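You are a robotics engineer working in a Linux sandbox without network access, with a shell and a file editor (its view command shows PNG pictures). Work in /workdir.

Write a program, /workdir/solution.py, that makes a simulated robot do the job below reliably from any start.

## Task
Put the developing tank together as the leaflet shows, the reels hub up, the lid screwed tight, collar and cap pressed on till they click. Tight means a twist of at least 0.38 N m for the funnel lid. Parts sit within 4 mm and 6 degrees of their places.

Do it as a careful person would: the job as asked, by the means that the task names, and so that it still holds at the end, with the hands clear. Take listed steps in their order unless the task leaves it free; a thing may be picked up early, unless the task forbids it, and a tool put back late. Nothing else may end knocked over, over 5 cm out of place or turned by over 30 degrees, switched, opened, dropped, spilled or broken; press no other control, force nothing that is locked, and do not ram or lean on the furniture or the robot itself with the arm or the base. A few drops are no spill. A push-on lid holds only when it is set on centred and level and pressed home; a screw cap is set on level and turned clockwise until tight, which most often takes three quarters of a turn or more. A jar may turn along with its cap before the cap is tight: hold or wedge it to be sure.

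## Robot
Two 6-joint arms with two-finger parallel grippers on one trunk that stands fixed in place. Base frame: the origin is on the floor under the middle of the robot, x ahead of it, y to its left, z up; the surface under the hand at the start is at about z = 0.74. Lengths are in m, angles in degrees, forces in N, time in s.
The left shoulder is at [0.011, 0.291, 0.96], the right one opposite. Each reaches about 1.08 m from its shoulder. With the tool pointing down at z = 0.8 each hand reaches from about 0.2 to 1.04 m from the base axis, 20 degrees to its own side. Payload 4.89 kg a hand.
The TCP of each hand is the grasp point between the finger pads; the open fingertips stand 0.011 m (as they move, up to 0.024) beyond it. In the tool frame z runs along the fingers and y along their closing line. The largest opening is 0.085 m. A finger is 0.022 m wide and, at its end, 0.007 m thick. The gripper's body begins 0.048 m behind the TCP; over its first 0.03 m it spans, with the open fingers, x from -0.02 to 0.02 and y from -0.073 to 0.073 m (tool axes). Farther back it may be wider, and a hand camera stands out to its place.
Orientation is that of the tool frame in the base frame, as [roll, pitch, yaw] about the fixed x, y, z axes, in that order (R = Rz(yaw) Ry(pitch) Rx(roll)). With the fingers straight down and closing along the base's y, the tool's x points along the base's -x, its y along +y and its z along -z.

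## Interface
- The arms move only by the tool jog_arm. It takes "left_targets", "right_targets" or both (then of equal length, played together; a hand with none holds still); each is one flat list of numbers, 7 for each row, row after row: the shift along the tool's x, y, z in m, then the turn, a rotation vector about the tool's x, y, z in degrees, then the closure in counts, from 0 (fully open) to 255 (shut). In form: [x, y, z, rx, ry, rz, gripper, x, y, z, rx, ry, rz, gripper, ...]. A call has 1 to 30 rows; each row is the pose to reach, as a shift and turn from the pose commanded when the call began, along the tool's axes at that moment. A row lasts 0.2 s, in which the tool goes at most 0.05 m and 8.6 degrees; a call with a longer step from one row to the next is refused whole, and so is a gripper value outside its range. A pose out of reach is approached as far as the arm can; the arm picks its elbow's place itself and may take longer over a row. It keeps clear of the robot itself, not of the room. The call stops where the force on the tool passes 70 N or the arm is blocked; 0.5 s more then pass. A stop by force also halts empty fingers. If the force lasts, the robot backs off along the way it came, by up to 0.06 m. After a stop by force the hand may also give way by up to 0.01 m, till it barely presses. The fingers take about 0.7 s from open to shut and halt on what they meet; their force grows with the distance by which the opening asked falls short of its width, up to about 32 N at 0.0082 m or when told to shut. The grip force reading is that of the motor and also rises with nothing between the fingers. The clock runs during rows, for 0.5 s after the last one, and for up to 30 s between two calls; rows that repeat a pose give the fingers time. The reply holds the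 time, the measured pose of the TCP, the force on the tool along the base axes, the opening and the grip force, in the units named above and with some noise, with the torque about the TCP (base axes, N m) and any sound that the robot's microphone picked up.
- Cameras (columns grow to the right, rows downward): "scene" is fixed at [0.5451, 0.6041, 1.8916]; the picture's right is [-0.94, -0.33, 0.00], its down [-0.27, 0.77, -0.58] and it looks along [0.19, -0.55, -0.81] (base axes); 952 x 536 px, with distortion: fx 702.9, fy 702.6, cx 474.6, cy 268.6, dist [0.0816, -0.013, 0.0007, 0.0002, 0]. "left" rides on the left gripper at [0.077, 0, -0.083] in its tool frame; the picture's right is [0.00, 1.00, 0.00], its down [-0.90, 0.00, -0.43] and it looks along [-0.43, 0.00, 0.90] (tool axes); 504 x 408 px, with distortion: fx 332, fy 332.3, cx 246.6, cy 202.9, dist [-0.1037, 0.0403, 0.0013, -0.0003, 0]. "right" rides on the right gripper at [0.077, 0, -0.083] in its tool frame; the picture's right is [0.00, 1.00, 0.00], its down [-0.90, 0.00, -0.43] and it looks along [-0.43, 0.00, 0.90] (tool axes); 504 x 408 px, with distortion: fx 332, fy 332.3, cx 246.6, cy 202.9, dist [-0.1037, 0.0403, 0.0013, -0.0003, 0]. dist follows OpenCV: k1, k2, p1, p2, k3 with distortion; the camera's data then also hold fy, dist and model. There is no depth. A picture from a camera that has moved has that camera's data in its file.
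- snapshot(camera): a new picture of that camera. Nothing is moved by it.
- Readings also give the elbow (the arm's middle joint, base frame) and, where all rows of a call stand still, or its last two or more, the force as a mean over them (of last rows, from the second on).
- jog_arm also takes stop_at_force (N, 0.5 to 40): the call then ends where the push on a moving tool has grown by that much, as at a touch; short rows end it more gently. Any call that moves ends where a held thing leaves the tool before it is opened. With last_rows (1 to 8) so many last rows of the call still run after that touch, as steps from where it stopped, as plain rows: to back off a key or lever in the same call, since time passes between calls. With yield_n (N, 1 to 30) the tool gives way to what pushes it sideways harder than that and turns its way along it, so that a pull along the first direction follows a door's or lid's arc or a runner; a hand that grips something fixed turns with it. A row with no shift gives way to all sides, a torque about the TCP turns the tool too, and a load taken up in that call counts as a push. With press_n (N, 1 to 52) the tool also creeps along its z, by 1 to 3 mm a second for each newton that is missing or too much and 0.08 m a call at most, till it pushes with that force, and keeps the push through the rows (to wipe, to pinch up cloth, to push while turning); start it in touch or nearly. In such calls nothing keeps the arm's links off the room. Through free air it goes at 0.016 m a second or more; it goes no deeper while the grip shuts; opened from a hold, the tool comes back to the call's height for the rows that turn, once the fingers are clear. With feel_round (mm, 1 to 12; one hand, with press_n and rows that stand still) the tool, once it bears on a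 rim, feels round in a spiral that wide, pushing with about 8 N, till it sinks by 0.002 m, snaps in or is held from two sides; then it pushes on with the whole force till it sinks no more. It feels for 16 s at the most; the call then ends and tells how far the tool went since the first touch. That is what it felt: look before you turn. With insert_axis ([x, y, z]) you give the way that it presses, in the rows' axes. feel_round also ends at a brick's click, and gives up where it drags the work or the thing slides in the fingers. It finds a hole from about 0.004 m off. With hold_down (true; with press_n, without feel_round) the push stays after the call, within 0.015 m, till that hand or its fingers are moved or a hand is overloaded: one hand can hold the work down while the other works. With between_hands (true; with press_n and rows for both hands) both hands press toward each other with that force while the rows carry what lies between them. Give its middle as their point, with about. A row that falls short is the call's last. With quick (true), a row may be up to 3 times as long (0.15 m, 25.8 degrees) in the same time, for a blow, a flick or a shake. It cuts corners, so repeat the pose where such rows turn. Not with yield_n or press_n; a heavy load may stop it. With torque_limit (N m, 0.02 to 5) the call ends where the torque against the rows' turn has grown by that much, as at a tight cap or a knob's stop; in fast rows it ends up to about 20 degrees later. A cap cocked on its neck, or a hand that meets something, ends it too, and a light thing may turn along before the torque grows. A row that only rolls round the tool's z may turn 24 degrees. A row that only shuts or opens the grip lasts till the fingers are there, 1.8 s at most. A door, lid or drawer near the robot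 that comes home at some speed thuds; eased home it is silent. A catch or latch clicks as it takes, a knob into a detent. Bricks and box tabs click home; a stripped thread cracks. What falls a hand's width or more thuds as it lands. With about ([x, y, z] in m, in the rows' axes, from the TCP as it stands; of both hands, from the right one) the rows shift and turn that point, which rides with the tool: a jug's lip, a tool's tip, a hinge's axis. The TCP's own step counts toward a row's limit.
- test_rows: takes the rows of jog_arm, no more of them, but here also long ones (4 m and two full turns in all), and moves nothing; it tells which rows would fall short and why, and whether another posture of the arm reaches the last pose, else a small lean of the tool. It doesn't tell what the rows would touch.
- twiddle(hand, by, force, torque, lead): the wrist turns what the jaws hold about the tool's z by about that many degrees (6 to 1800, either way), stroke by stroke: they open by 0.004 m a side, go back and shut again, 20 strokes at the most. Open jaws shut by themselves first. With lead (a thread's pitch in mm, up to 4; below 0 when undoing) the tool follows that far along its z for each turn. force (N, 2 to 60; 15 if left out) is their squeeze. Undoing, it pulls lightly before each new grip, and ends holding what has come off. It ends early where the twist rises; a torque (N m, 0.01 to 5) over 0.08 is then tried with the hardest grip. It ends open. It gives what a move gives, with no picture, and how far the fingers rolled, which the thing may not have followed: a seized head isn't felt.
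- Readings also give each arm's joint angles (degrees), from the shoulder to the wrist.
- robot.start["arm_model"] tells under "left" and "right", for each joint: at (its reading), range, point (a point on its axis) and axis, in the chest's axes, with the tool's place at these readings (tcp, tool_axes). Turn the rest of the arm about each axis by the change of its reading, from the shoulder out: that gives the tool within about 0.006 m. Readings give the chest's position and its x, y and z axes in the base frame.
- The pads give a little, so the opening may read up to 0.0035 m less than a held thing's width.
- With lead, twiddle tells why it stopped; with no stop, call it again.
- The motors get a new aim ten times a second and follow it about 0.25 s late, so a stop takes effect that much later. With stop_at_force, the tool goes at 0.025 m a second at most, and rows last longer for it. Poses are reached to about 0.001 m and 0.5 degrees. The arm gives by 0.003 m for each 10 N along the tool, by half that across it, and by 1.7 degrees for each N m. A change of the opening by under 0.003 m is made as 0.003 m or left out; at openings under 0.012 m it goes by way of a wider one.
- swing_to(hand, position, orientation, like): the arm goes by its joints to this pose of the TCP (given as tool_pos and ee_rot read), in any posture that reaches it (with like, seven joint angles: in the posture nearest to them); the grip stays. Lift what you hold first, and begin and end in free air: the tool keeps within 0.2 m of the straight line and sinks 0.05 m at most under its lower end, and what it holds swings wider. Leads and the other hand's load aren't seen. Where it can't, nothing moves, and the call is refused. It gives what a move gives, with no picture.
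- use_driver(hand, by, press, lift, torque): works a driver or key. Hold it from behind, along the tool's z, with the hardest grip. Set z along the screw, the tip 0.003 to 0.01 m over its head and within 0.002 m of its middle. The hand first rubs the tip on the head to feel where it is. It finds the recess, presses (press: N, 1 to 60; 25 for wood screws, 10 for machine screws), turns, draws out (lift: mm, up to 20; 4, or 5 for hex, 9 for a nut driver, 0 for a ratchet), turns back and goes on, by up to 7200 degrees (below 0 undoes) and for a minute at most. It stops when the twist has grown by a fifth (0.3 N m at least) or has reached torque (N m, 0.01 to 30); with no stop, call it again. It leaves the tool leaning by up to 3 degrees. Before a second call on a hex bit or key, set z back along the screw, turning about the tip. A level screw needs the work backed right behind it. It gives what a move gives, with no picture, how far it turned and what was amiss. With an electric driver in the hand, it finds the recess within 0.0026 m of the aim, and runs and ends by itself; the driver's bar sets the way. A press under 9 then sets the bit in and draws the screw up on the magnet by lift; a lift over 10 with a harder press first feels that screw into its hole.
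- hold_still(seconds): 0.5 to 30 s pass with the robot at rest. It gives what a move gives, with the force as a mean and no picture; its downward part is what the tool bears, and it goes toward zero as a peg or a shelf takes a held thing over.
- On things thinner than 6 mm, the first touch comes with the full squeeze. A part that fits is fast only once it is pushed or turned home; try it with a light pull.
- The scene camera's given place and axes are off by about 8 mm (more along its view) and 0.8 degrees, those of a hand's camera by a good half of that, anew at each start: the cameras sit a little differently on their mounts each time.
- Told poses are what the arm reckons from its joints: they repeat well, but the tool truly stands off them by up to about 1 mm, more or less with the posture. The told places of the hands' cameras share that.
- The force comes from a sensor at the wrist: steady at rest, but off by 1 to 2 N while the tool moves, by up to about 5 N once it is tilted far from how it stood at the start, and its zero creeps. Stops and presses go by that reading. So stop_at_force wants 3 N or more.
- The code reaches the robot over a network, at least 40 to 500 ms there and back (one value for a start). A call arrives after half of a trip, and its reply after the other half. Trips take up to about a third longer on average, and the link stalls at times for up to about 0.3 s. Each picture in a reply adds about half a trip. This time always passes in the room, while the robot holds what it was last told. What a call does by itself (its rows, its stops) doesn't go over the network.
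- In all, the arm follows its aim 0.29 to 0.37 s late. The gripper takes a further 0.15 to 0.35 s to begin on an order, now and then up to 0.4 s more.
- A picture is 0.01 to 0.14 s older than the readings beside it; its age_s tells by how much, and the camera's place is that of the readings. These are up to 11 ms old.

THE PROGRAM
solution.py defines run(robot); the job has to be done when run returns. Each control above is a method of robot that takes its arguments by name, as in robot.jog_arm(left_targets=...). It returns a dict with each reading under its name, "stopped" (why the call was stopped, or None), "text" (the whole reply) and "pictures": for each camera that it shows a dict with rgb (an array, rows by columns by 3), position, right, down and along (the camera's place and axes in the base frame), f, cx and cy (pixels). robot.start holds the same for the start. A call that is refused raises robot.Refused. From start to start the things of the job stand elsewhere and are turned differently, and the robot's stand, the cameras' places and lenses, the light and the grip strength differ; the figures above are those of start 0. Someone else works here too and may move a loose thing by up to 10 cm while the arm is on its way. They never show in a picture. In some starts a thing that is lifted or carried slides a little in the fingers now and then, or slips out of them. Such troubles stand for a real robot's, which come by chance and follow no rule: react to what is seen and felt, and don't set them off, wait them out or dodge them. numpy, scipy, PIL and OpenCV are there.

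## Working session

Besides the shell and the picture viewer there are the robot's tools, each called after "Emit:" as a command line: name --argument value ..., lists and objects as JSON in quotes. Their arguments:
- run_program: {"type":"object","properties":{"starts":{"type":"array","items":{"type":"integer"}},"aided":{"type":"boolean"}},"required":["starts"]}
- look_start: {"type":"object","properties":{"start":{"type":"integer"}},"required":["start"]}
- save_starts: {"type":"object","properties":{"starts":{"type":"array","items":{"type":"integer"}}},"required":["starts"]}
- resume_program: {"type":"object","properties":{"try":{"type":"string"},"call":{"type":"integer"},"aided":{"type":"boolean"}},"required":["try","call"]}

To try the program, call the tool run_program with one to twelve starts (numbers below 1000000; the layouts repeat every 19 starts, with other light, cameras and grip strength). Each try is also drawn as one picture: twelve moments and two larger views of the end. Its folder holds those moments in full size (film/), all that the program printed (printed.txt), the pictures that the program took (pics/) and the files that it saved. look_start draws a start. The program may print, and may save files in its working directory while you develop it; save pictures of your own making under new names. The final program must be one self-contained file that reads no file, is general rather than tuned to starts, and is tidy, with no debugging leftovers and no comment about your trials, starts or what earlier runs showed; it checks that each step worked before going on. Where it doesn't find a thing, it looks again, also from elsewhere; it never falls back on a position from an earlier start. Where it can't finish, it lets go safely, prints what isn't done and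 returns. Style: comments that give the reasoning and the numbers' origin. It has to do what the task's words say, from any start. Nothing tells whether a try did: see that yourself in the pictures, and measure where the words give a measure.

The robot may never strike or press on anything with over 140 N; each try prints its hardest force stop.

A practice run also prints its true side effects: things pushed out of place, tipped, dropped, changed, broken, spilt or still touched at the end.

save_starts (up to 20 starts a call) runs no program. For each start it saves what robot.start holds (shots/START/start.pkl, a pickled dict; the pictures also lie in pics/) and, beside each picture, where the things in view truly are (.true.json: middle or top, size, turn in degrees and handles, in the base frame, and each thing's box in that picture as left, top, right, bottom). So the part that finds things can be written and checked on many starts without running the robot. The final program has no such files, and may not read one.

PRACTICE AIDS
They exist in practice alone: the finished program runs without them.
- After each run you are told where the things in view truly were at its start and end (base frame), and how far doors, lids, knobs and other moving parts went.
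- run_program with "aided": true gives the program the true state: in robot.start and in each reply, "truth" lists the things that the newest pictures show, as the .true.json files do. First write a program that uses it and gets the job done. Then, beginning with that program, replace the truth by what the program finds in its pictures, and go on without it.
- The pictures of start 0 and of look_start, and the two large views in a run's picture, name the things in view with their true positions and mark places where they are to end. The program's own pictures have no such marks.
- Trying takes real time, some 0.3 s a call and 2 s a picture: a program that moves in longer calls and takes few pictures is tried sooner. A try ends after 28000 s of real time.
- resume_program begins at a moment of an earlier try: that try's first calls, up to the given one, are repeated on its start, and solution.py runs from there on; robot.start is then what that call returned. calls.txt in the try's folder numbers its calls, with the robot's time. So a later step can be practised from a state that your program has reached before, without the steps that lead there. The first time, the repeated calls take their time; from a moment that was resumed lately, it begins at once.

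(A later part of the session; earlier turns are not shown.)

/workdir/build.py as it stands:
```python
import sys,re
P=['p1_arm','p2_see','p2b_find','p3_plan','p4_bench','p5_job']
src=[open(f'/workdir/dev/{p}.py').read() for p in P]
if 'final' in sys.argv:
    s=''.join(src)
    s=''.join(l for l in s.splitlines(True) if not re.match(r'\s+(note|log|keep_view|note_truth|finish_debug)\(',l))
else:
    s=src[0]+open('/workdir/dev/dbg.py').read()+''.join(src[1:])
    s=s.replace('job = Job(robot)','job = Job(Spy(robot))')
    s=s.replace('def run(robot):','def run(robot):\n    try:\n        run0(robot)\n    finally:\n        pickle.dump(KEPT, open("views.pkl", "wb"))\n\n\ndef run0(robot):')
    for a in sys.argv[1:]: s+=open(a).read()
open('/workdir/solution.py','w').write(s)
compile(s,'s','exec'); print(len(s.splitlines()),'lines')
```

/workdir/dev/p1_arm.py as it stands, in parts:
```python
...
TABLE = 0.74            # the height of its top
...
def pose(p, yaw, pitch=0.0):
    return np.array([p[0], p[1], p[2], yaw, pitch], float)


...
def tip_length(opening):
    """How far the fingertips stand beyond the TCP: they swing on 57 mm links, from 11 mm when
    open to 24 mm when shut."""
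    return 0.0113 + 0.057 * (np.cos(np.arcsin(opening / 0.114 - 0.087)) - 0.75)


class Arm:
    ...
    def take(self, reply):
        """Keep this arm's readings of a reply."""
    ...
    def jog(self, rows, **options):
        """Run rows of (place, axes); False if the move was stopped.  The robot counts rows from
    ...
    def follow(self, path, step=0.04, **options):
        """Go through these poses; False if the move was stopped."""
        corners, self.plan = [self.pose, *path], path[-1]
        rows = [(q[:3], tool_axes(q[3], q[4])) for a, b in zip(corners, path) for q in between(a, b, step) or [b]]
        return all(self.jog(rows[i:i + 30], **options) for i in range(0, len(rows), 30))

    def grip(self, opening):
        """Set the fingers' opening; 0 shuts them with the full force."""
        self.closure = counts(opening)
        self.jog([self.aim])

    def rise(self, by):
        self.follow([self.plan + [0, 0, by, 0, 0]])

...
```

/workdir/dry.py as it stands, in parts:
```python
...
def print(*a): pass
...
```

```bash
cd /workdir && cat dev/p5_job.py
```

```text
# ---------------------------------------------------------------------------------- the job

class Step:
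    """One step of the leaflet.  All heights are those of the part's foot over the table: seat is
    where it ends, release where the fingers let go, and touches where it may first meet something.
    opening frees the part without touching the tank.  rings are the edges that show it in its seat."""

    def __init__(self, kind, seat, release, touches, opening, rings):
        self.kind, self.seat, self.release, self.touches, self.opening = kind, seat, release, touches, opening
        self.rings, self.grip = rings, GRIPS[kind]
        self.hover = 0.012 + (0.176 if kind in ("rod", "cap") else 0.146)    # over the lid's neck or the rim


# The gripper's links would meet the tank's rim before the first reel is down, and the fingers
# don't fit into the lid's neck with the rod: these two slide the rest of the way, guided.
STEPS = [Step("column", 0.004, 0.004, [0.012, 0.004], 0.04, [(0.0085, 0.134, "deep", 1)]),
         Step("reel", 0.008, 0.060, [0.146, 0.138], 0.043, [(0.0455, 0.0415, "deep", -1)]),
         Step("reel", 0.062, 0.062, [0.146, 0.138, 0.062], 0.043, SHAPES["reel"].rings),
         Step("collar", 0.116, 0.118, [0.138, 0.118], 0.046,
              [(0.0187, 0.0135, "yellow", 1), (0.0133, 0.0135, "yellow", -1)]),
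         Step("lid", 0.132, 0.135, [0.146, 0.135], 0.07, [(0.0563, 0.0145, "red", 1), (0.0203, 0.044, "dark", 1)]),
         Step("rod", 0.105, 0.127, [0.176, 0.15, 0.14], 0.03, [(0.0096, 0.065, "deep", -1)]),
         Step("cap", 0.164, 0.1655, [0.176, 0.1655], 0.075, [(0.028, 0.0135, "red", -1)])]
TIGHT = 0.5     # N m: a third over the 0.38 asked, and under the 0.7 at which the fingers slip
ENOUGH = 0.43   # N m: will do if a weak grip slips at it, step after step
HOLD_DOWN = 50  # N: so pressed, the tank holds on the table up to about 0.65 N m
GIVE = 0.0005   # m by which the arm and the fingers give for each N along the tool
WOUND = 160     # degrees of the wrist's last joint, from which its whole range is left for screwing


class Job(Bench):
    """The leaflet's steps."""

    def serves(self, arm, step, place):
        """Whether an arm reaches over a tank at this place with the step's part upright."""
        height = TABLE + step.hover + step.grip.tip + tip_length(step.grip.width)
        return arm.links(pose((*place[:2], height), 0))[1] <= 0.988

    def workable(self, tank, *_):
        """Whether every step could be done with the tank standing so, with 8 mm to spare."""
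        return any(self.serves(arm, STEPS[0], tank.p + [0.008, 0, 0]) for arm in self.arms)

    def near(self, part):
        """A rating of places for a part: close to where it is and, for the tank, round which parts are
        held high, away from the table's edge."""
        hazard = self.room(part).hazard(SHAPES["column"]) * (part is self.tank)
        return lambda places: -np.linalg.norm(places - part.p[:2], axis=1) - hazard[cell(places)] / 2

    def make_room(self, part):
        """Take the grasp of a hemmed-in part that the fewest others stand in the way of, and move one
        of these aside; the tank only if need be."""
        def gap(other, arm, grip, yaw, pitch):
            room = Room(self, [other, *self.fitted] if other is self.tank else [other], part)
            return min(room.gap(arm, q(part, yaw, pitch), grip.opening) for q in (grip.pose, grip.hover))

        def out_of(way):
            return lambda there, _: gap(there, *way) >= 0.012 and (there.kind != "tank" or self.workable(there))

        options, grips = [], LYING_GRIPS[part.kind] if part.lies() else [self.grip_for(part)]
        for arm in self.arms:
            for grip in grips:
                for cost, yaw, pitch in Room(self, [], part).grasps(arm, part, grip, {*LEANS, *-np.array(LEANS)}):
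                    way = arm, grip, yaw, pitch
                    blockers = [other for other in self.loose if other is not part and gap(other, *way) < 0.004]
                    options += [(cost + len(blockers) + (self.tank in blockers) / 2, other, way) for other in blockers]
        tried = []
        for _, other, way in sorted(options, key=lambda option: option[0]):
            if tried.count(other) < 2:
                tried.append(other)
                if self.relay(other, self.near(other), out_of(way)):
                    return
        raise GiveUp("the " + part.kind + " is out of reach")

    def fetch(self, step):
        """Get the step's part upright into a hand that reaches the tank, and return that arm."""
        for arm in self.arms:
            if arm.load:
                ready = arm.load.kind == step.kind and abs(upright_pitch(arm.load.axis)) < 5
                if ready and self.serves(arm, step, self.tank.p):
                    return arm
                self.put_away(arm)

        def serving():
            return [arm for arm in self.arms if self.serves(arm, step, self.tank.p)]

        def detour(arm, yaw):
            """The lid is best taken as it will be set on, so that the wrist needn't turn on the way."""
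            winding = abs(yaw - arm.yaw_at(self.tank.p, WOUND)) if step.kind == "lid" else 0
            return winding / 600 + 0.2 * (arm not in self.busy)

        def ways(part, room):
            return [(cost + detour(arm, yaw), yaw, arm, part)
                    for arm in serving() for cost, yaw, _ in room.grasps(arm, part, step.grip, [0])]

        def worth(places):
            reach = np.min([np.linalg.norm(places - arm.base[:2], axis=1) for arm in serving()], axis=0)
            return -0.3 * np.linalg.norm(places - part.p[:2], axis=1) - 10 * np.maximum(reach - 0.87, 0)

        for _ in range(6):
            if not serving():
                if not self.relay(self.tank, self.near(self.tank), self.workable):
                    self.make_room(self.tank)
                continue
            parts = [p for p in self.loose if p.kind == step.kind]
            direct = [way for part in parts if part.upright() for way in ways(part, self.room(part))]
            if direct:
                _, yaw, arm, part = min(direct, key=lambda way: way[0])
                self.pick(arm, part, step.grip, yaw, 0)
                return arm
            part = min(parts, key=lambda p: np.linalg.norm(p.p - self.tank.p))
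            if not self.relay(part, worth, ways):
                self.make_room(part)
        raise Setback("no hand reaches both the " + step.kind + " and the tank")

    def aim_at_tank(self, arm, step):
        """Look past the load at the tank, and return the pose that holds it over its place.  The
        tank shows best some 95 mm to one side and a little towards the camera; there the load is
        kept clear of its rim, and if possible over bare table."""
        hazard, looks = self.room().hazard(arm.load.shape), []
        distance = max(0.094, arm.load.shape.radius + 0.056)
        for roll in range(WOUND, -100 if step.kind == "lid" else -WOUND, -15):
            yaw = arm.yaw_at(self.tank.p, roll)
            for side in (1, -1):
                foot = self.tank.p + UP * (step.hover + 0.03) - distance * tool_axes(yaw, 0) @ [0.43, side * 0.9, 0]
                q = self.carrying(arm.load, foot, yaw)
                rows = max(abs(yaw - arm.plan[3]) / 7.5, np.linalg.norm((q - arm.plan)[:2]) / 0.04)
                cost = rows * hazard[cell(np.linspace(arm.plan[:2], foot[:2], 30))].mean() + 3 * hazard[cell(foot[:2])]
                looks.append((cost + 200 * max(arm.links(q)[1] - 0.992, 0) + (step.kind == "lid" and roll < 130), q))
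        look = min(looks, key=lambda look: look[0])[1]
        self.travel(arm, Room.within_reach(arm, look))
        view = self.spot(arm, self.tank)
        centre = self.tank.p
        if step.kind in ("reel", "collar"):
            column = self.fitted[0]
            seen = sight(column, view, self.besides(column), outline=False)
            note('column top', (seen.part.p - column.p) * 1e3, (seen.part.p - self.tank.p) * 1e3, round(seen.shown, 2), round(seen.quality(), 2))
            if seen.shown > 0.5 and seen.quality() > 0.6:
                column.p = seen.part.p
            centre = column.p
        return self.carrying(arm.load, np.r_[centre[:2], TABLE + step.hover], look[3])

    def insert(self, arm, step):
        """Bring the load to its place; the fingers stay on it."""
        over = self.aim_at_tank(arm, step)
        if not arm.reaches(over) or abs(over[4]) > 5:
            raise Setback("the " + step.kind + " has to be gripped anew")
        arm.follow([Room.within_reach(arm, q) for q in between(arm.plan, over + [0, 0, 0.015, 0, 0])] + [over])
        arm.heard = ""
        # A part that is held down to its seat is sent 4 mm deeper, so that the touch ends the move.
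        deepest = step.release - (0 if step.release > step.seat + 0.005 else 0.004)
        if not self.lower(arm, step.touches, deepest, step.release + (0.006 if step.kind == "column" else 0.003)):
            arm.follow([over + [0, 0, 0.005, 0, 0]])
            if self.whim:
                self.put_away(arm)      # it may sit in the fingers in a way that the pictures don't show
            raise Setback("the " + step.kind + " caught on the way in")

    def ease(self, arm):
        """Draw the hand up till it no longer presses."""
        for _ in range(4):
            if arm.force[2] - arm.rest[0] > 3:
                arm.follow([arm.pose + [0, 0, GIVE * (arm.force[2] - arm.rest[0] - 1), 0, 0]])
                arm.plan = arm.pose

    def press_home(self, arm, part, step):
        """Press a part on with the fingertips till it clicks; they straddle the column's top."""
        top = TABLE + step.release + part.shape.height
        for force in (35, 50):      # the collar takes about 25 N, the cap 12 N
            arm.follow([pose((*part.p[:2], top + 0.004 + tip_length(0.03)), arm.plan[3])])
            arm.grip(0.03)
            arm.jog([arm.aim] * 8, press_n=force)
            note('pressed', part.kind, round(arm.p[2] - tip_length(0.03) - top, 4), arm.heard)
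            self.ease(arm)
            arm.grip(0.036)
            if "snap" in arm.heard:
                return
        raise Setback("the " + part.kind + " didn't click")

    def screw(self, arm, lid):
        """Turn the lid clockwise about its own axis.  The hand presses the tank onto the table, so
        that it can't turn along: lightly while the thread takes, then hard."""
        held = arm.own(Part("lid", np.r_[lid.p[:2], arm.p[2] - 0.04]))

        def turn_by(angle, pace, force, **limit):
            if arm.force[2] - arm.rest[0] < 0.8 * force:
                arm.jog([arm.aim] * 6, press_n=force)
            foot, angle = held.moved(*arm.aim).p, min(angle, arm.links(arm.pose)[2] + 168)
            yaws = arm.pose[3] - np.linspace(0, angle, int(angle / pace) + 2)[1:]
            path = [self.carrying(held, foot, yaw) for yaw in yaws]
            arm.jog([(q[:3], tool_axes(q[3], q[4])) for q in path], press_n=force, **limit)
            self.place(self.tank, np.r_[held.moved(arm.p, arm.R).p[:2], TABLE])
            return arm.torque[2] - arm.rest[1]

        twist, turned, wary, firm = turn_by(45, 7.5, 12), 45, 0, 0
        while turned < 900:     # the thread is some 250 degrees long, and may begin a turn later
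            if arm.links(arm.pose)[2] < -160:
                self.regrip(arm, held)
            yaw = arm.pose[3]
            if wary or twist > 0.25:
                # Past the seat the twist grows by 0.027 N m a degree.  A stop by torque comes late
                # and turns the hand back, so the rest goes in steps, with a reading after each.
                twist = turn_by(np.clip((TIGHT + 0.04 - twist) / 0.027, 2, 6), 2, HOLD_DOWN)
                wary, firm = max(wary - 1, 0), firm + 1 if twist >= ENOUGH else 0
                if twist >= TIGHT or firm > 4:
                    note('tight', twist, turned)
                    return
            else:
                twist = turn_by(170, 6, HOLD_DOWN, torque_limit=0.12)
                wary = 4 if arm.stopped else 0      # so many steps tell the seat from a rough spot
            turned += max(yaw - arm.pose[3], 6)
        raise GiveUp("the lid didn't come tight")

    def regrip(self, arm, held):
        """Let go of the lid, wind the wrist back and take it again."""
        self.ease(arm)
        foot = held.moved(arm.p, arm.R).p + 0.001 * UP
        arm.grip(0.06)
        yaws = np.linspace(arm.pose[3], arm.yaw_at(self.tank.p, WOUND), 45)
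        arm.follow([self.carrying(held, foot, yaw) for yaw in yaws])
        arm.grip(0)

    def fasten(self, arm, step):
        """Let go of the part in its seat, screwed or pressed on if it is one of those."""
        if arm.load:
            self.astray = self.unload(arm, TABLE + step.seat)
        try:
            if step.kind == "lid":
                self.screw(arm, self.astray)
        finally:
            self.ease(arm)
            arm.grip(step.opening)
        if step.kind in ("collar", "cap"):
            self.press_home(arm, self.astray, step)

    def inspect(self, arm, step):
        """Draw the hand out and look into the tank, from up to three sides; True if the part sits right."""
        height = TABLE + max(0.205, step.seat + SHAPES[step.kind].height + 0.06)
        arm.rise(max(height - arm.plan[2], 0.02))
        roll = arm.links(arm.plan)[2]
        for more in (0, 90, 180):
            q = pose((*self.tank.p[:2], arm.plan[2]), arm.yaw_at(self.tank.p, roll - np.copysign(more, roll)))
            if more or np.linalg.norm((q - arm.plan)[:2]) > 0.015:
                arm.follow([Room.within_reach(arm, row) for row in between(arm.plan, q)])
            if self.seated(step, self.look(arm)):
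                return True
        return False

    def seated(self, step, view):
        """Whether the view shows the stray part in its seat, to about 3 mm.  Its rings then show at
        0.4 or more, and by chance at up to 0.2."""
        part = self.astray
        # The tank may have shifted under the hand, so it is measured first; under the lid, by the lid.
        if part.kind == "lid":
            mark = Part("lid", self.tank.p + step.seat * UP)
            seen = sight(mark, view, self.besides(), 0.007, np.eye(3))
        else:
            mark = self.marks(self.tank)[0]
            seen = sight(mark, view, self.besides(mark) + [part], 0.007)
        note('inspect', part.kind, 'tank', (seen.part.p - mark.p) * 1e3, round(seen.shown, 2), round(seen.quality(), 2))
        note_truth()
        if seen.plain() and abs(seen.part.p[2] - mark.p[2]) < 0.006:
            self.place(self.tank, self.tank.p + (seen.part.p - mark.p) * [1, 1, 0])
        self.place(part, self.tank.p + step.seat * UP)
        shows = max(clarity(Part(part.kind, part.p + z * UP), view, self.besides(), step.rings, 0.002)
                    for z in (-0.002, 0.001, 0.004))
        note('   clarity', part.kind, round(shows, 2))
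        if shows > 0.3:
            part.p = sight(part, view, self.besides(), 0.002, rings=step.rings, outline=False).part.p
        note('   offset', (part.p - self.tank.p) * 1e3)
        return shows > 0.3

    def recover(self, step):
        """Find the part that has got away.  If that is the step's part and it has fallen into its
        seat, return the arm that is ready to go on with it."""
        arm = self.busy[0]
        if arm.dropped():
            self.lose(arm)
        part = self.astray
        if not part:
            return None
        by_tank = part.kind == step.kind and np.linalg.norm((arm.p - self.tank.p)[:2]) < 0.08 + part.shape.radius
        if by_tank and self.inspect(arm, step):
            return self.resume(arm, step)
        arm.rise(0.02)
        arm.grip(FULL_OPEN)
        self.loose.append(part)
        self.astray = None
        self.refind(arm, part)
        return None

    def resume(self, arm, step):
        """Get the hand ready for a part that has fallen into its seat: the lid is gripped again."""
        arm.grip(step.opening)
        if step.kind == "lid":
            lid, self.astray = self.astray, None
            lid.p[2] = TABLE + step.release
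            self.loose.append(lid)
            self.grasp(arm, lid, step.grip, arm.yaw_at(self.tank.p, WOUND), 0)
        return arm

    def do(self, step):
        """Carry out a step and see that it worked, beginning again after each setback."""
        for attempt in range(16):
            self.whim = np.random.default_rng(attempt) if attempt > 1 else None
            try:
                arm = self.recover(step)
                if not arm:
                    arm = self.fetch(step)
                    self.insert(arm, step)
                self.fasten(arm, step)
                if not self.inspect(arm, step):
                    raise Setback("the " + step.kind + " isn't seen in its place")
                self.fitted.append(self.astray)
                self.astray = None
                return
            except Setback as trouble:
                print("Trying again:", trouble)
                note('SETBACK', trouble)
        raise GiveUp("the " + step.kind + " could not be fitted")

    def leave(self):
        """Put down what a hand still holds, if need be just where it is, and draw both arms back."""
        for arm in self.arms:
            for attempt in range(4):
                try:
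                    if arm.dropped():
                        self.lose(arm)
                    if arm.load and attempt < 2 and self.knocks < 3:
                        self.put_away(arm)
                    elif arm.load:
                        self.lower(arm, [0], -0.004, 1.0)
                        self.unload(arm)
                        arm.grip(arm.hold.opening)
                        arm.back_off(0.05)
                    self.park(arm)
                except (GiveUp, Setback) as trouble:
                    print("While drawing back:", trouble)


def run(robot):
    job = Job(robot)
    try:
        job.survey()
        for step in STEPS:
            note('STEP', step.kind)
            job.do(step)
        print("The tank is put together.")
    except (GiveUp, Setback) as trouble:
        print(f"Stopped, because {trouble}.")
        print("Not fitted:", ", ".join(step.kind for step in STEPS[len(job.fitted):]))
    finally:
        job.leave()
    finish_debug(job)
```

```bash
cd /workdir && python3 build.py final && cmp solution.py final_v1.py && echo same; cat dev/p4_bench.py
```

```text
1627 lines
same


# ------------------------------------------------------------- looking, moving, picking up

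KINDS = ("lid", "reel", "reel", "collar", "tank", "column", "cap", "rod")    # the plainest to see first
# Poses for the left arm, mirrored for the right: straight down over the table's front, and leaning
# out over its back.  Their yaws differ widely, which is what tells a camera's mount.
SURVEY = [(0.68, 0.42, 1.10, 0, 0), (0.92, 0.40, 1.07, 150, -25), (0.88, 0.10, 1.07, 135, -25),
          (0.68, 0.12, 1.10, 0, 0), (0.80, 0.25, 1.00, -90, 0)]
SECOND_LOOK = [(0.70, 0.50, 0.98, -30, 0), (0.95, 0.48, 0.99, 170, -25), (0.95, 0.22, 0.99, 150, -25),
               (0.90, 0.02, 0.99, 135, -25), (0.72, 0.02, 0.98, 30, 0), (0.72, 0.27, 0.98, 0, 0)]
PARKED = (0.55, 0.55, 1.10, 0, 0)
MIRROR = np.array([1, -1, 1, -1, 1])
LEANS = (0, 10, 20, 30, 40, 50, 60)     # degrees; a hand that leans outwards reaches farther
TOUCH = 4.0     # N; the wrist's reading is off by up to 2 N while it moves


def anywhere(part, room):
    """The condition that every place meets."""
    return True


class Bench:
    """What is known of the table, and how the arms move things about on it."""

    def __init__(self, robot):
        self.robot = robot
        self.arms = [Arm(robot, side) for side in ("left", "right")]
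        self.busy = list(self.arms)     # the arms that are not parked
        self.loose = []                 # parts that stand on the table, the tank among them
        self.fitted = []                # parts that are in or on the tank
        self.lifted = None              # the part in a hand, at the place that it was taken from
        self.astray = None              # a part that has left the hand and hasn't been seen since
        self.vouched = None             # a part that was missed from close by, but then found unmoved
        self.knocks = 0                 # how often a move through what was taken for free air was stopped
        self.whim = None                # after repeated setbacks, a random generator that varies the grasps
        self.ground = np.zeros(GRID.shape[:2], int)     # 1 bare, -1 taken by something else, 0 not seen
        # The leaflet, which is as white as the table, leans back behind the parts.  So for each y the
        # arms go out to 1.03 m, and farther only as far as a part has stood.
        self.back = np.full(GRID.shape[1], 1.03)

    @property
    def tank(self):
        return next((p for p in self.loose if p.kind == "tank"), None)

    def besides(self, part=None):
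        """The other parts on the table."""
        return [p for p in self.loose + (self.fitted if self.tank else []) if p is not part]

    def neighbours(self, part):
        """The other parts, less those that would move along with this one."""
        return [p for p in self.besides(part) if part is not self.tank or p in self.loose]

    def room(self, target=None):
        return Room(self, self.neighbours(target), target)

    def marks(self, part):
        """What a part can be seen by: itself, but the tank also by what stands out of it, and only
        by its lid once that is on."""
        on = {p.kind: p for p in self.fitted if part.kind == "tank"}
        return [on["lid"]] if "lid" in on else [part] + [on[kind] for kind in ("collar", "column") if kind in on]

    def grip_for(self, part):
        if part not in self.marks(part):
            return CLOSED_TANK_GRIP
        return LYING_GRIPS[part.kind][0] if part.lies() else GRIPS[part.kind]

    def place(self, part, p, axis=UP):
        """Note a part's new place; what is fitted goes along with the tank."""
        for other in self.fitted if part.kind == "tank" else ():
            other.p = other.p + p - part.p
        part.p, part.axis = np.array(p), axis

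    def place_by_mark(self, part, mark, seen):
        self.place(part, part.p + seen.p - mark.p, seen.axis)

    # -- moving

    def park(self, arm):
        if arm in self.busy:
            self.move(arm, np.array(PARKED) * (1 if arm.side == "left" else MIRROR))
            self.busy.remove(arm)

    def travel(self, arm, goal):
        """Bring an arm to a pose; only one arm is over the table at a time."""
        for other in self.arms:
            if other is not arm:
                self.park(other)
        self.busy = [arm]
        self.move(arm, goal)

    def move(self, arm, goal):
        path = self.room().route(arm, goal)
        if path is None:
            raise Setback("no free way for the arm")
        if not arm.follow(path or [goal]):
            self.knocks += 1
            raise (Setback if self.knocks < 3 else GiveUp)("the arm was stopped: " + arm.stopped)
        arm.rest = arm.force[2], arm.torque[2]

    # -- looking

    def look(self, arm):
        view = View(arm.picture(), arm)
        keep_view(view, arm)
        if arm.load:
            self.watch_load(arm, view)
            view.free = view.uncovered([arm.held()])
        return view

    def fit_load(self, arm, view, slide=0.0, pivot=0):
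        """The load's sighting, from a start that much lower and so many degrees round the fingertips.
        Between flat pads it can sink, and turn about their closing line, along which they give a
        little.  Only the column is long enough to show a slight turn."""
        across = arm.R[:, 1]
        tips, R = arm.p + 0.015 * arm.R[:, 2], turn(np.radians(pivot) * across)
        trial = arm.held().moved(tips - R @ tips - slide * UP, R)
        return sight(trial, view, self.loose, 0.001, [UP, across], [across] if pivot or trial.kind == "column" else [])

    def watch_load(self, arm, view):
        """Follow the load if it has slid or turned in the fingers.  A change is believed only if it
        fits clearly better.  The fit is compared with one made while the part still stood on the table,
        so that the model's own errors drop out."""
        swing, least = arm.hold.swing, 0.3 if arm.hold.along else 0.5
        starts = [(slide, 0) for slide in np.arange(-0.006, 0.025, 0.002)]
        starts += [(slide, pivot) for slide in (0, 0.004) for pivot in range(-swing, swing + 1, 5) if pivot]
        fits = [self.fit_load(arm, view, *start) for start in starts]
        doubts = [5 * abs(slide) + 0.2 * bool(pivot) for slide, pivot in starts]
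        seen = fits[np.argmax([fit.quality() - doubt for fit, doubt in zip(fits, doubts)])]
        now = arm.own(seen.part)
        note('load', now.kind, arm.opening, (now.p + arm.bias[0] - arm.load.p) * 1e3, 'tilt', np.degrees(np.linalg.norm(now.axis + arm.bias[1] - arm.load.axis)).round(1), round(seen.shown, 2), round(seen.quality(), 2), 'was', truth_error(arm.held()))
        if seen.quality() > 0.5 and seen.shown > least:
            arm.load = Part(now.kind, now.p + arm.bias[0], unit(now.axis + arm.bias[1]))
        note('   now', truth_error(arm.held()))

    def note_ground(self, view):
        """Keep what a view shows of the table between the parts.  A place is taken if something
        shows both at its foot and at the clutter's height."""
        shown = view.uncovered(self.besides())
        foot, top = (view.project(grid_at(z)) for z in (TABLE, CLUTTER_TOP - 0.006))
        self.ground[sample(view.bare * shown, foot) > 0.9] = 1
        self.ground[np.minimum(sample(view.taken * shown, foot), sample(view.taken * shown, top)) > 0.9] = -1
        self.note_parts()

    def note_parts(self):
        """The table is bare under a part, and in the narrow fringe round it that no view shows."""
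        for x, y, radius, _ in columns_of(self.loose):
            self.ground[np.linalg.norm(GRID - (x, y), axis=2) < radius + np.where(self.ground < 0, 0.004, 0.02)] = 1
            self.back = np.maximum(self.back, (x + radius) * (np.abs(GRID[0, :, 1] - y) < radius + 0.06))

    def tour(self, poses):
        views = []
        for arm in self.arms:
            for q in poses:
                self.travel(arm, np.array(q) * (1 if arm.side == "left" else MIRROR))
                views.append(self.look(arm))
        return views

    def look_round(self, arm, place):
        """Views of a place from three sides.  A load is put down first, well away from there."""
        if arm.load:
            self.ground[(np.linalg.norm(GRID - place[:2], axis=2) < 0.18) & (self.ground > 0)] = 0
            self.put_away(arm)
        arm.closure, views = 0, []
        for roll in np.copysign(120, arm.links(arm.plan)[2]) * np.array([1, 0, -1]):
            self.travel(arm, Room.within_reach(arm, pose((*place[:2], 1.04), arm.yaw_at(place, roll))))
            views.append(self.look(arm))
        return views

    def survey(self):
        """Find all parts, and calibrate both hand cameras on them."""
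        views, mounts, found = [], [arm.mount for arm in self.arms], []
        for poses in (SURVEY, SECOND_LOOK):
            if len(found) < 3:
                views, found = views + self.tour(poses), []
                for kind in KINDS[:5]:
                    hit = find(kind, views, [part for part, _ in found], slack=0.008)
                    found += [hit[:2]] if hit else []
        if len(found) < 3:
            raise GiveUp("the parts can't be found on the table")
        calibrate(found, mounts)
        for view in views:
            view.free = view.unmasked()
        self.loose, missing = [part for part, _ in found], list(KINDS)
        for part in self.loose:
            missing.remove(part.kind)
        for kind in missing:
            self.loose.append(self.search(kind, views, self.loose, [lambda: self.tour(SECOND_LOOK)]))
        calibrate([(p, confirm(p, views, self.besides(p), 0.003)[0]) for p in self.loose], mounts)
        for view in views:
            self.note_ground(view)

    def search(self, kind, views, others, tours, foot=TABLE, fallen=False):
        """Find a part, standing or toppled, in these views.  Failing that, they are replaced by
        those of one tour after the other."""
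        for tour in [None, *tours]:
            if tour:
                views[:] = tour()
            hits = [find(kind, views, others, foot=foot)]
            if SHAPES[kind].lying and (fallen or not hits[0]):
                hits.append(find(kind, views, others, lying=True))
            if any(hits):
                return max(filter(None, hits), key=lambda hit: hit[2])[0]
        raise GiveUp("the " + kind + " can't be found")

    def refind(self, arm, part):
        """Look for a part that has left its place: from high over it, round about, then everywhere."""
        mark = self.marks(part)[0]
        self.travel(arm, Room.within_reach(arm, pose((*part.p[:2], 1.06), arm.plan[3], np.clip(arm.plan[4], -25, 25))))
        views = [self.look(arm)]
        tours = [lambda: self.look_round(arm, part.p), lambda: self.tour(SURVEY), lambda: self.tour(SECOND_LOOK)]
        foot = TABLE if mark is part else mark.p[2]
        seen = self.search(mark.kind, views, self.neighbours(part), tours, foot, fallen=True)
        note('refound', part.kind, (seen.p - mark.p) * 1e3, seen.axis, truth_error(seen))
        self.place_by_mark(part, mark, seen)
        for view in views:
            self.note_ground(view)

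    def sight_best(self, part, view, within):
        """The mark that a part shows best by, and its sighting."""
        return max(((mark, sight(mark, view, self.besides(mark), within)) for mark in self.marks(part)),
                   key=lambda pair: (pair[1].plain(), pair[1].shown * pair[1].quality()))

    def check_cap(self, cap, view):
        """A cap that has fallen may lie upside down.  Its inner rim then shows at about 0.6; on its
        plain top nothing passes 0.3."""
        upturned = Part("cap", cap.p + cap.shape.height * UP, -UP)
        trial = sight(upturned, view, self.besides(cap), 0.004).part
        if clarity(trial, view, self.besides(cap), cap.shape.rings, 0.0007) > 0.42:
            self.place(cap, trial.p, -UP)
            raise Setback("the cap lies upside down")

    def spot(self, arm, part):
        """Look at a part from close by, correct its place and return the view.  One that is over
        3 mm off may still be on the move, so it takes a second look.  One that doesn't show is looked
        for; if that finds it unmoved, it only shows badly from here, and next time that is let pass."""
        vouched, self.vouched = self.vouched is part, None
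        for _ in range(3):
            view = self.look(arm)
            if part.kind == "cap" and part.upright():
                self.check_cap(part, view)
            mark, seen = self.sight_best(part, view, 0.007)
            note('spot', mark.kind, (seen.part.p - mark.p) * 1e3, round(seen.shown, 2), round(seen.quality(), 2), truth_error(seen.part))
            if not seen.plain():
                break
            moved = np.linalg.norm(seen.part.p - mark.p)
            self.place_by_mark(part, mark, seen.part)
            if moved < 0.003:
                self.note_ground(view)
                return view
        if vouched:
            return view
        before = part.p
        self.refind(arm, part)
        self.vouched = part if np.linalg.norm(part.p - before) < 0.002 else None
        raise Setback("the " + part.kind + " wasn't seen where it had been")

    # -- handling

    def grasp(self, arm, part, grip, yaw, pitch):
        """Grip a loose part, and measure how it sits in the fingers."""
        arm.closure = counts(grip.opening)
        self.travel(arm, grip.hover(part, yaw, pitch))
        self.spot(arm, part)
        path = [grip.hover(part, yaw, pitch), grip.pose(part, yaw, pitch)]
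        if not arm.follow(path, stop_at_force=TOUCH + 1) and np.linalg.norm(arm.p - path[1][:3]) > 0.003:
            arm.follow(path[:1])
            raise Setback("the fingers met something on the way to the " + part.kind)
        arm.grip(0)
        if abs(arm.opening - grip.width) > 0.003:
            arm.grip(grip.opening)
            arm.follow(path[:1])
            raise Setback("the " + part.kind + " wasn't gripped well")
        # The fingers centre the part along their closing line.
        across = arm.R[:, 1]
        off = across @ (arm.p - part.p - grip.along * part.axis) - grip.aside
        self.place(part, part.p + off * across * [1, 1, 0], part.axis)
        view = self.look(arm)
        mark, seen = self.sight_best(part, view, 0.004)
        note('gripped', part.kind, arm.opening, (seen.part.p - mark.p) * 1e3, round(seen.shown, 2), round(seen.quality(), 2), truth_error(seen.part))
        if seen.quality() > 0.45:
            self.place_by_mark(part, mark, seen.part)
        self.loose.remove(part)
        self.lifted, arm.load, arm.hold = part, arm.own(part), grip
        fit = self.fit_load(arm, view)
        own = arm.own(fit.part if fit.quality() > 0.45 else part)
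        arm.bias = arm.load.p - own.p, arm.load.axis - own.axis

    def pick(self, arm, part, grip, yaw, pitch):
        """Grip a part and lift it.  One that has come to rest against another is first drawn 6 mm
        clear of it: on its way up it would catch under a fin, a flange or the lid."""
        self.grasp(arm, part, grip, yaw, pitch)
        own, others = columns_of([part]), self.room().columns
        if len(others) and part.lowest() < TABLE + 0.01:
            apart = own[:, None, :2] - others[:, :2]
            gaps = np.linalg.norm(apart, axis=2) - own[:, 2:3] - others[:, 2]
            away = max(0.006 - gaps.min(), 0) * unit(apart.reshape(-1, 2)[gaps.argmin()])
            if away.any():
                arm.follow([Room.within_reach(arm, arm.plan + [*away, 0.004, 0, 0])], stop_at_force=2 * TOUCH)
        arm.rise(0.02)

    @staticmethod
    def carrying(load, foot, yaw, axis=UP):
        """The pose that holds a load with its foot at this place and its axis this way."""
        pitch = upright_pitch(load.axis) - upright_pitch(axis @ tool_axes(yaw, 0))
        return pose(foot - tool_axes(yaw, pitch) @ load.p, yaw, (pitch + 180) % 360 - 180)

    def lower(self, arm, touches, deepest, enough):
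        """Lower the load till it is at the deepest height or meets something; True if it is then
        low enough.  A stop takes 0.25 s, so round the heights where it may touch it goes at 10 mm/s."""
        start = z = arm.plan[2] - hanging(arm.load, arm.plan) - TABLE
        path = []
        while z > deepest:
            slow = [touch + 0.006 for touch in touches if touch - 0.004 < z]
            z = max(deepest, z - 0.002 if any(z <= begin + 1e-6 for begin in slow) else max([z - 0.04] + slow))
            path.append(arm.plan + [0, 0, z - start, 0, 0])
        arm.follow(path, stop_at_force=TOUCH)
        note('lowered', arm.load.kind, round(arm.held().lowest() - TABLE, 4), enough, arm.force)
        if arm.held().lowest() > TABLE + enough:
            self.look(arm)      # it may have slid in the fingers, and so be lower than thought
        return arm.held().lowest() <= TABLE + enough

    def unload(self, arm, height=TABLE, axis=UP):
        """Take the load off the arm's books, as resting under the hand with its foot at this height."""
        part, self.lifted = self.lifted, None
        self.place(part, np.r_[arm.held().p[:2], height], axis)
        arm.load = None
        return part

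    def lose(self, arm):
        """Write off a load that has slipped out, and free whatever the fingers have shut on instead."""
        self.astray = self.unload(arm)
        if arm.opening > 0.004:
            arm.grip(arm.opening + 0.012)

    def set_down(self, arm, there, yaws):
        """Put the load on the table as planned, at the best of these (cost, yaw, pitch) that takes
        little turning."""
        yaw = min(yaws, key=lambda way: way[0] + abs(way[1] - arm.plan[3]) / 600)[1]
        over = there.p + 0.025 * UP
        self.travel(arm, self.carrying(arm.load, over, yaw, there.axis))
        self.look(arm)
        self.move(arm, self.carrying(arm.load, over, yaw, there.axis))
        if not self.lower(arm, [0], -0.004, 0.011):     # the lowest part is 12 mm high
            self.ground[np.linalg.norm(GRID - there.p[:2], axis=2) < 0.02] = -1
            arm.rise(0.02)
            raise Setback("something is in the way on the table")
        self.loose.append(self.unload(arm, there.p[2], there.axis))
        arm.grip(arm.hold.opening)
        arm.back_off(self.grip_for(self.loose[-1]).depth(there))

    def berth(self, arm, part, grip, own_axis, pitch, worth, suits):
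        """The best free place where an arm can put a part down at this pitch (own_axis is the
        part's axis in the tool's frame): the part as it would be there, and the ways to get it so.
        worth rates places, and suits(part, room) must hold.  None if there is no such place."""
        others, shape = self.neighbours(part), part.shape
        axes = [tool_axes(yaw, pitch) @ own_axis for yaw in range(0, 360, 45)]
        if abs(axes[0][2]) > 0.9:
            axes, radius = [np.sign(axes[0][2]) * UP], shape.girth
        else:
            radius = max(shape.height / 2, shape.radius) + 0.01
        there = Part(part.kind, np.zeros(3), axes[0])
        lift = -there.lowest()
        if there.lies() != part.lies():
            grip = LYING_GRIPS[part.kind][0] if there.lies() else GRIPS[part.kind]
        places, gaps = Room(self, others).spots(radius)
        rating = worth(places) + 3 * np.minimum(gaps, 0.04)
        rating[np.linalg.norm(places - arm.base[:2], axis=1) > 0.9 + 0.004 * abs(pitch)] = -np.inf
        for tried in range(70):
            if not np.isfinite(rating).any():
                break
            place = places[rating.argmax()]
            # The longer the search takes, the more widely it spreads.
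            rating[np.linalg.norm(places - place, axis=1) < 0.001 + 0.0008 * tried] = -np.inf
            for axis in axes:
                there = Part(part.kind, [*(place - axis[:2] * shape.height / 2), TABLE + lift], axis)
                room = Room(self, others, there)
                ways = room.grasps(arm, there, grip, [pitch]) if suits(there, room) else []
                ways = [way for way in ways if axis @ tool_axes(*way[1:]) @ own_axis > 0.9]
                if ways:
                    return there, ways
        return None

    def shift(self, part, grip, leans, worth, suits, as_it_lies=False):
        """Put a part at a better place, with the first of these leans of the hand that reaches both;
        False if none does.  On the way a toppled part is turned up, and an upturned one onto its edge."""
        room = self.room(part)
        for lean in leans:
            options = {}
            for arm in self.arms:
                for cost, yaw, pitch in room.grasps(arm, part, grip, {lean, -lean}):
                    own_axis = part.axis @ tool_axes(yaw, pitch)
                    options.setdefault((arm, round(upright_pitch(own_axis))), (cost, yaw, pitch, own_axis))
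            for (arm, upright), (_, yaw, pitch, own_axis) in sorted(options.items(), key=lambda option: option[1][0]):
                down = pitch if as_it_lies else upright if part.axis[2] > -0.9 else pitch - np.copysign(90, pitch)
                berth = abs(down) < 85 and self.berth(arm, part, grip, own_axis, down, worth, suits)
                if berth:
                    note('relay', part.kind, arm.side, yaw, pitch, down, berth[0].p, berth[0].axis)
                    self.pick(arm, part, grip, yaw, pitch)
                    self.set_down(arm, *berth)
                    return True
        return False

    def relay(self, part, worth, suits):
        """Bring a part a step nearer to standing at a place that suits.  For a quarter turn the hand
        leans by about 45 degrees first one way, then the other; a part that doesn't lie right for that
        is laid anew.  False if no hand gets at it."""
        def can_stand(there, room):
            return any(abs(upright_pitch(there.axis @ tool_axes(yaw, pitch))) < 60 for arm in self.arms
                       for _, yaw, pitch in room.grasps(arm, there, self.grip_for(there), [45, -45]))

        if part.upright():
            return self.shift(part, self.grip_for(part), LEANS, worth, suits)
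        grips, then = (LYING_GRIPS[part.kind], can_stand) if part.lies() else ([GRIPS[part.kind]], anywhere)
        return (self.shift(part, grips[0], (45, 30), worth, suits if part.lies() else can_stand)
                or any(self.shift(part, grip, LEANS, worth, then, as_it_lies=True) for grip in grips))

    def put_away(self, arm):
        """Put the load down at a free place nearby: upright, or else as it is."""
        def nearby(places):
            return -np.linalg.norm(places - arm.p[:2], axis=1)

        for pitch in (upright_pitch(arm.load.axis), arm.plan[4]):
            berth = abs(pitch) < 85 and self.berth(arm, self.lifted, arm.hold, arm.load.axis, pitch, nearby, anywhere)
            if berth:
                return self.set_down(arm, *berth)
        raise GiveUp("there is no room to put the " + arm.load.kind + " down")
```

```bash
cd /workdir && ls runs | tail -20; sed -n '155,185p' runs/034_start87/calls.txt | cut -c1-400; cat dev/dbg.py; cat dev/lib0.py | head -80
```

```text
033_start71
033_start72
033_start73
033_start74
033_start75
033_start76
033_start77
034_start78
034_start79
034_start80
034_start81
034_start82
034_start83
034_start84
034_start85
034_start86
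034_start87
034_start88
034_start89
035_start87
155 356.9 s jog_arm
156 357.2 s snapshot
157 360.9 s jog_arm
158 361.1 s snapshot
159 364.5 s jog_arm
160 366.9 s jog_arm
161 367.2 s snapshot
162 368.7 s jog_arm
163 371.9 s jog_arm
164 372.2 s snapshot
165 374.6 s jog_arm
166 377.9 s jog_arm
167 379.5 s jog_arm
168 380.6 s jog_arm
169 382.4 s jog_arm
170 386.3 s jog_arm
171 388.2 s jog_arm
172 389.5 s jog_arm
173 391.1 s jog_arm
174 392.3 s jog_arm
175 392.6 s snapshot
176 397.3 s jog_arm

import pickle
np.set_printoptions(precision=2, suppress=True, linewidth=200)
LOG = open('log.txt', 'a', buffering=1)
KEPT, TRUTH, CALLS, SEEN = [], [], [0], {}
def note(*a): print(*a, file=LOG)
def log(a, o):
    note('    #%d' % CALLS[0], a.side[0], '%.4f %.4f %.4f %.1f %.1f' % tuple(a.pose), 'F', a.force, 'T', a.torque, 'op', a.opening, o or '', short(a.stopped or ''), a.heard)
class Spy:
    def __init__(s, robot): s.r = robot; s.start = robot.start; s.Refused = robot.Refused
    def __getattr__(s, name):
        def call(**k):
            r = getattr(s.r, name)(**k); CALLS[0] += 1
            if name == 'snapshot':
                s.pic = r['pictures'][k['camera']]; TRUTH[:] = r.get('truth') or []
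                for t in TRUTH:
                    n = t['name'].split()[-1]; c = np.array(t['centre']); old = SEEN.setdefault(n, [])
                    if old and min(np.linalg.norm(c - o) for o in old) > .004 and (t['foot_top_z'][0] < .7425 or t['tilt'] > 5) and (n != 'reel' or len(old) > 1): note('  MOVED', n, c.tolist(), 'tilt', t['tilt'], 'from', min(old, key=lambda o: np.linalg.norm(c - o)).tolist())
                    old.append(c)
            return r
        return call
def keep_view(view, arm):
    KEPT.append(dict(side=arm.side, pic=arm.robot.pic, p=arm.p, R=arm.R, opening=arm.opening, truth=list(TRUTH), mount=arm.mount.copy(), call=CALLS[0],
                     at=arm.camera_at, axes=arm.camera_axes, load=arm.load and (arm.load.kind, arm.load.p, arm.load.axis)))
    note('    view', len(KEPT) - 1, '#%d' % CALLS[0])
def truth_error(part):
    c = part.p + part.axis * (part.shape.height + .002) / 2
    t = [t for t in TRUTH if t['name'].split()[-1] == part.kind]
    if not t: return ''
    t = min(t, key=lambda t: np.linalg.norm(t['centre'] - c))
    return 'ERR %s tilt %s' % ((c - t['centre']) * 1e3, t['tilt'])
def note_truth():
    T = [t for t in TRUTH if t['name'].split()[-1] == 'tank']
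    if T: note('  truth', [(t['name'].split()[-1], list(((np.array(t['centre']) - T[0]['centre'])[:2] * 1e3).round().astype(int).tolist()), t['foot_top_z'][0], t['tilt']) for t in TRUTH if np.linalg.norm((np.array(t['centre']) - T[0]['centre'])[:2]) < .04])
def finish_debug(job):
    pickle.dump(KEPT, open('views.pkl', 'wb')); np.save('ground.npy', job.ground)
def short(t): return t.replace('stopped in ', '').replace('the force on the tool changed by as much as was asked', 'touch').split('; the commanded')[0][:150]
import numpy as np, cv2, json, pickle
from scipy.spatial.transform import Rotation as Rot
np.set_printoptions(precision=4,suppress=True,linewidth=200)
DOWN = np.diag([-1., 1., -1.])
CAM_AT = np.array([0.077, 0, -0.083]); CAM_ALONG=np.array([-0.43,0,0.903])
def Rz(a): return Rot.from_euler('z', a, degrees=True).as_matrix()
def Ry(a): return Rot.from_euler('y', a, degrees=True).as_matrix()
def Rx(a): return Rot.from_euler('x', a, degrees=True).as_matrix()
def ori(heading, tilt, roll=0): return Rz(heading)@Ry(-tilt)@DOWN@Rz(roll)

class Arm:
    def __init__(s, robot, side):
        s.robot, s.side, s.grip = robot, side, 0
        s.read(robot.start); s.p, s.R = s.mp.copy(), s.mR.copy()
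        if s.r[side+'_finger_force']>3: s.grip=255
        else: s.grip=int(np.clip(round((0.0853-s.r[side+'_opening'])/0.0853*255),0,255))
    def read(s, r):
        s.r = r
        s.mp = np.array(r[s.side+'_tool_pos']); s.mR = Rot.from_euler('xyz', r[s.side+'_ee_rot'], degrees=True).as_matrix()
    def move(s, p=None, R=None, grip=None, step=0.04, turn=8, hold=0, **kw):
        p=s.p if p is None else np.array(p,float)
        R = s.R if R is None else R
        if grip is not None: s.grip=grip
        d = s.R.T@(p-s.p); w = Rot.from_matrix(s.R.T@R).as_rotvec(degrees=True)
        n = max(1,int(np.ceil(max(np.linalg.norm(d)/step, np.linalg.norm(w)/turn))))
        if n+hold>30:
            s.move(s.p+(p-s.p)/2, s.R@Rot.from_rotvec(w/2,degrees=True).as_matrix(),step=step,turn=turn,**kw)
            if s.r['stopped']: return s.r
            return s.move(p,R,step=step,turn=turn,hold=hold,**kw)
        rows=[]
        for i in list(range(1,n+1))+[n]*hold: rows += [*(d*i/n), *(w*i/n), s.grip]
        r = s.robot.jog_arm(**{s.side+'_targets':[float(x) for x in rows]}, **kw)
        s.read(r); s.p, s.R = p, R
        if r['stopped'] or np.linalg.norm(s.mp-p)>0.004: s.p, s.R = s.mp.copy(), s.mR.copy()
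        std={'stopped','text','time_s','truth','pictures','chest position','chest axes'}
        extra={k:v for k,v in r.items() if k not in std and not k.startswith(('left','right','stopped'))}
        print(r['time_s'],s.side,'->',p.round(4),'got',s.mp,r[s.side+'_ee_rot'],'F',r[s.side+'_ft_force'],'T',r[s.side+'_torque'],'op',r[s.side+'_opening'],r[s.side+'_finger_force'],'el',r[s.side+'_joint angles'][3],(r['stopped'] or '')[:90],extra or '')
        return r
    def look(s, target, dist, R):
        p = np.array(target)-dist*(R@CAM_ALONG)-R@CAM_AT
        s.move(p,R,hold=1)
        return s.snap()
    def snap(s):
        return s.robot.snapshot(camera=s.side)
def truth(r,name):
    return [t for t in r['truth'] if t['name']==name] if isinstance(r['truth'],list) else r['truth']
def cnt(w): return int(np.clip(round((0.0853-w)/0.0853*255),0,255))
def show(r,*names):
    for t in r['truth']:
        if any(n in t['name'] for n in names): print('   T',t['name'],t['centre'],'yaw',t['yaw'],'tilt',t['tilt'],t['foot_top_z'])
def rows(arm, rws, **kw):
    flat=[]
    for x in rws: flat+=[float(v) for v in x]+[arm.grip]
    r=arm.robot.jog_arm(**{arm.side+'_targets':flat},**kw); arm.read(r); arm.p,arm.R=arm.mp.copy(),arm.mR.copy(); s=arm.side
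    print(r['time_s'],s,arm.mp,r[s+'_ee_rot'],'F',r[s+'_ft_force'],'T',r[s+'_torque'],'op',r[s+'_opening'],'j6',r[s+'_joint angles'][6],[l for l in r['text'].split('\n') if not l.startswith(('left','right','chest','time'))])
    return r
```

```bash
cd /workdir && cat > dev/e14.py <<'EOF'

def run(robot):
    import types
    class A(Arm):
        def __init__(s, robot, side):
            s.robot, s.side, s.sign = robot, side, 1.0 if side == "left" else -1.0
            s.closure, s.heard, s.load = 255, "", None
            s.take(robot.start); s.aim, s.plan = (s.p, s.R), s.pose
    np.set_printoptions(precision=4, suppress=True, linewidth=200)
    side = max(("left", "right"), key=lambda s: robot.start[s + "_finger_force"])
    a = A(robot, side)
    def say(w, pic=True):
        t = ""
        if pic:
            r = robot.snapshot(camera="scene")
            t = [(x['name'].split()[-1], x['centre'], x['foot_top_z'], x['tilt']) for x in r['truth'] if x['name'].split()[-1] in ('cap', 'lid', 'rod')]
        print(w, a.pose, 'F', a.force, 'op', a.opening, repr(a.heard), a.stopped, t); a.heard = ""
    say('start')
    g = a.pose.copy()
    a.grip(0.075); say('opened')
    top = TABLE + 0.1655 + 0.0135
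    a.follow([pose((*g[:2], top + 0.004 + tip_length(0.03)), a.plan[3])]); a.grip(0.03); say('over')
    for f in (6, 12, 20, 35, 50):
        a.jog([a.aim] * 8, press_n=f); say('press %d' % f)
    a.rise(0.03); a.grip(0.075); say('free')
    a.follow([g + [0, 0, -0.001, 0, 0]]); a.grip(0); say('gripped')
    for i in range(8):
        a.rise(0.001); a.jog([a.aim] * 3); say('pull %d' % i)
    a.grip(0.075); say('let go')
def log(*a): pass
EOF
cat dev/p1_arm.py dev/e14.py > solution.py; grep -n '"cap"' dev/p2_see.py dev/p3_plan.py; cat runs/034_start87/printed.txt | tail -20
```

```text
dev/p2_see.py:38:    "cap": Shape([(0.028, 0, 0, 0.0127), (0.025, 0, 0, 0.0155)], "dark", [(0.028, 0.008)],
dev/p3_plan.py:39:    "cap": Grip(0.056, 0.003, 0.085),
dev/p3_plan.py:47:    "cap": [Grip(0.056, 0.0125, 0.085, along=0.015)],
The tank is put together.
```

Emit:
resume_program --try "034_start87" --call 166 --aided true

```text
start 87: the program ran to its end; ended at 436 s after 48 calls; force stops 0; side effects: none; picture: runs/036_start87/film.png
truly, at the start (base frame, m): developing tank middle [0.798, 0.107, 0.813], turned 113.0 degrees; centre column middle [0.668, 0.019, 0.807], turned -152.0 degrees; film reel middle [0.986, 0.438, 0.767], turned -167.0 degrees; film reel middle [0.774, 0.371, 0.767], turned -94.0 degrees; stirring rod middle [0.907, -0.281, 0.773], turned 159.0 degrees; reel collar middle [0.661, -0.089, 0.746], turned 44.0 degrees; funnel lid middle [0.873, -0.158, 0.762], turned 73.0 degrees; tank cap middle [0.698, -0.196, 0.748], turned 163.0 degrees
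truly, at the end (base frame, m): developing tank middle [0.8, 0.105, 0.813], turned 117.0 degrees; funnel lid middle [0.8, 0.105, 0.894], turned -175.0 degrees; tank cap middle [0.801, 0.106, 0.914], turned 130.0 degrees; tank leaflet middle [1.121, 0.048, 0.873], turned -86.0 degrees; rod holder middle [0.77, -0.29, 0.755], turned -90.0 degrees
21   0.1057   0.9446 -33.3988   0.7   ] F [-2.4  1.  35.5] op 0.0276 '' None [('lid', [0.802, 0.105, 0.894], [0.872, 0.916], 0), ('cap', [0.802, 0.106, 0.913], [0.906, 0.921], 0)]
press 50 [  0.802    0.1054   0.9444 -33.3958   0.8   ] F [-4.8  1.2 51.4] op 0.0283 '' None [('lid', [0.802, 0.105, 0.894], [0.872, 0.916], 0), ('cap', [0.803, 0.105, 0.913], [0.906, 0.921], 0)]
free [  0.8019   0.1059   0.9452 -33.4005   0.1   ] F [-0.2  0.1 -0.2] op 0.0747 '' None [('lid', [0.802, 0.105, 0.894], [0.872, 0.916], 0), ('cap', [0.802, 0.105, 0.914], [0.906, 0.921], 0)]
gripped [  0.8019   0.1058   0.928  -33.4     -0.    ] F [-0.3 -0.1  0.4] op 0.0556 '' None [('lid', [0.802, 0.105, 0.894], [0.872, 0.916], 0), ('cap', [0.802, 0.105, 0.914], [0.906, 0.921], 0)]
pull 0 [  0.801    0.1062   0.9288 -33.4     -0.    ] F [-0.1  0.1 -1.5] op 0.0556 '' None [('lid', [0.801, 0.106, 0.895], [0.873, 0.917], 0), ('cap', [0.802, 0.106, 0.914], [0.906, 0.922], 0)]
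pull 1 [  0.8012   0.1061   0.9295 -33.4005   0.1   ] F [-0.4  0.4 -1.4] op 0.0556 '' None [('lid', [0.801, 0.105, 0.896], [0.873, 0.919], 1), ('cap', [0.802, 0.106, 0.915], [0.907, 0.923], 1)]
pull 2 [  0.802    0.1058   0.9307 -33.4     -0.3   ] F [-0.5  0.3 -4.4] op 0.0556 '' None [('lid', [0.802, 0.105, 0.897], [0.875, 0.919], 0), ('cap', [0.802, 0.105, 0.916], [0.908, 0.924], 0)]
pull 3 [  0.8021   0.106    0.9322 -33.4     -0.3   ] F [-0.6  0.2 -4.7] op 0.0556 '' None [('lid', [0.802, 0.105, 0.899], [0.876, 0.921], 0), ('cap', [0.803, 0.105, 0.918], [0.91, 0.926], 0)]
pull 4 [  0.8012   0.1061   0.9328 -33.4     -0.3   ] F [-0.4  0.2 -4.8] op 0.0556 '' None [('lid', [0.801, 0.106, 0.899], [0.877, 0.922], 0), ('cap', [0.802, 0.106, 0.918], [0.91, 0.926], 0)]
pull 5 [  0.8013   0.1063   0.9335 -33.4      0.1   ] F [-0.6  0.  -4.4] op 0.0556 '' None [('lid', [0.801, 0.106, 0.9], [0.878, 0.922], 0), ('cap', [0.802, 0.106, 0.919], [0.911, 0.927], 0)]
pull 6 [  0.8019   0.1056   0.9345 -33.4      0.1   ] F [-0.3 -0.2 -4.9] op 0.0556 '' None [('lid', [0.802, 0.105, 0.901], [0.879, 0.923], 0), ('cap', [0.802, 0.105, 0.92], [0.912, 0.928], 0)]
pull 7 [  0.801    0.1059   0.9362 -33.3993  -0.4   ] F [-0.3  0.3 -4.4] op 0.0556 '' None [('lid', [0.801, 0.105, 0.903], [0.88, 0.925], 0), ('cap', [0.802, 0.105, 0.922], [0.914, 0.93], 0)]
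let go [  0.8013   0.1057   0.9355 -33.3993  -0.4   ] F [-0.3 -0.3 -0.1] op 0.0747 '' None [('lid', [0.8, 0.105, 0.894], [0.872, 0.916], 0), ('cap', [0.801, 0.106, 0.914], [0.906, 0.921], 0)]
```

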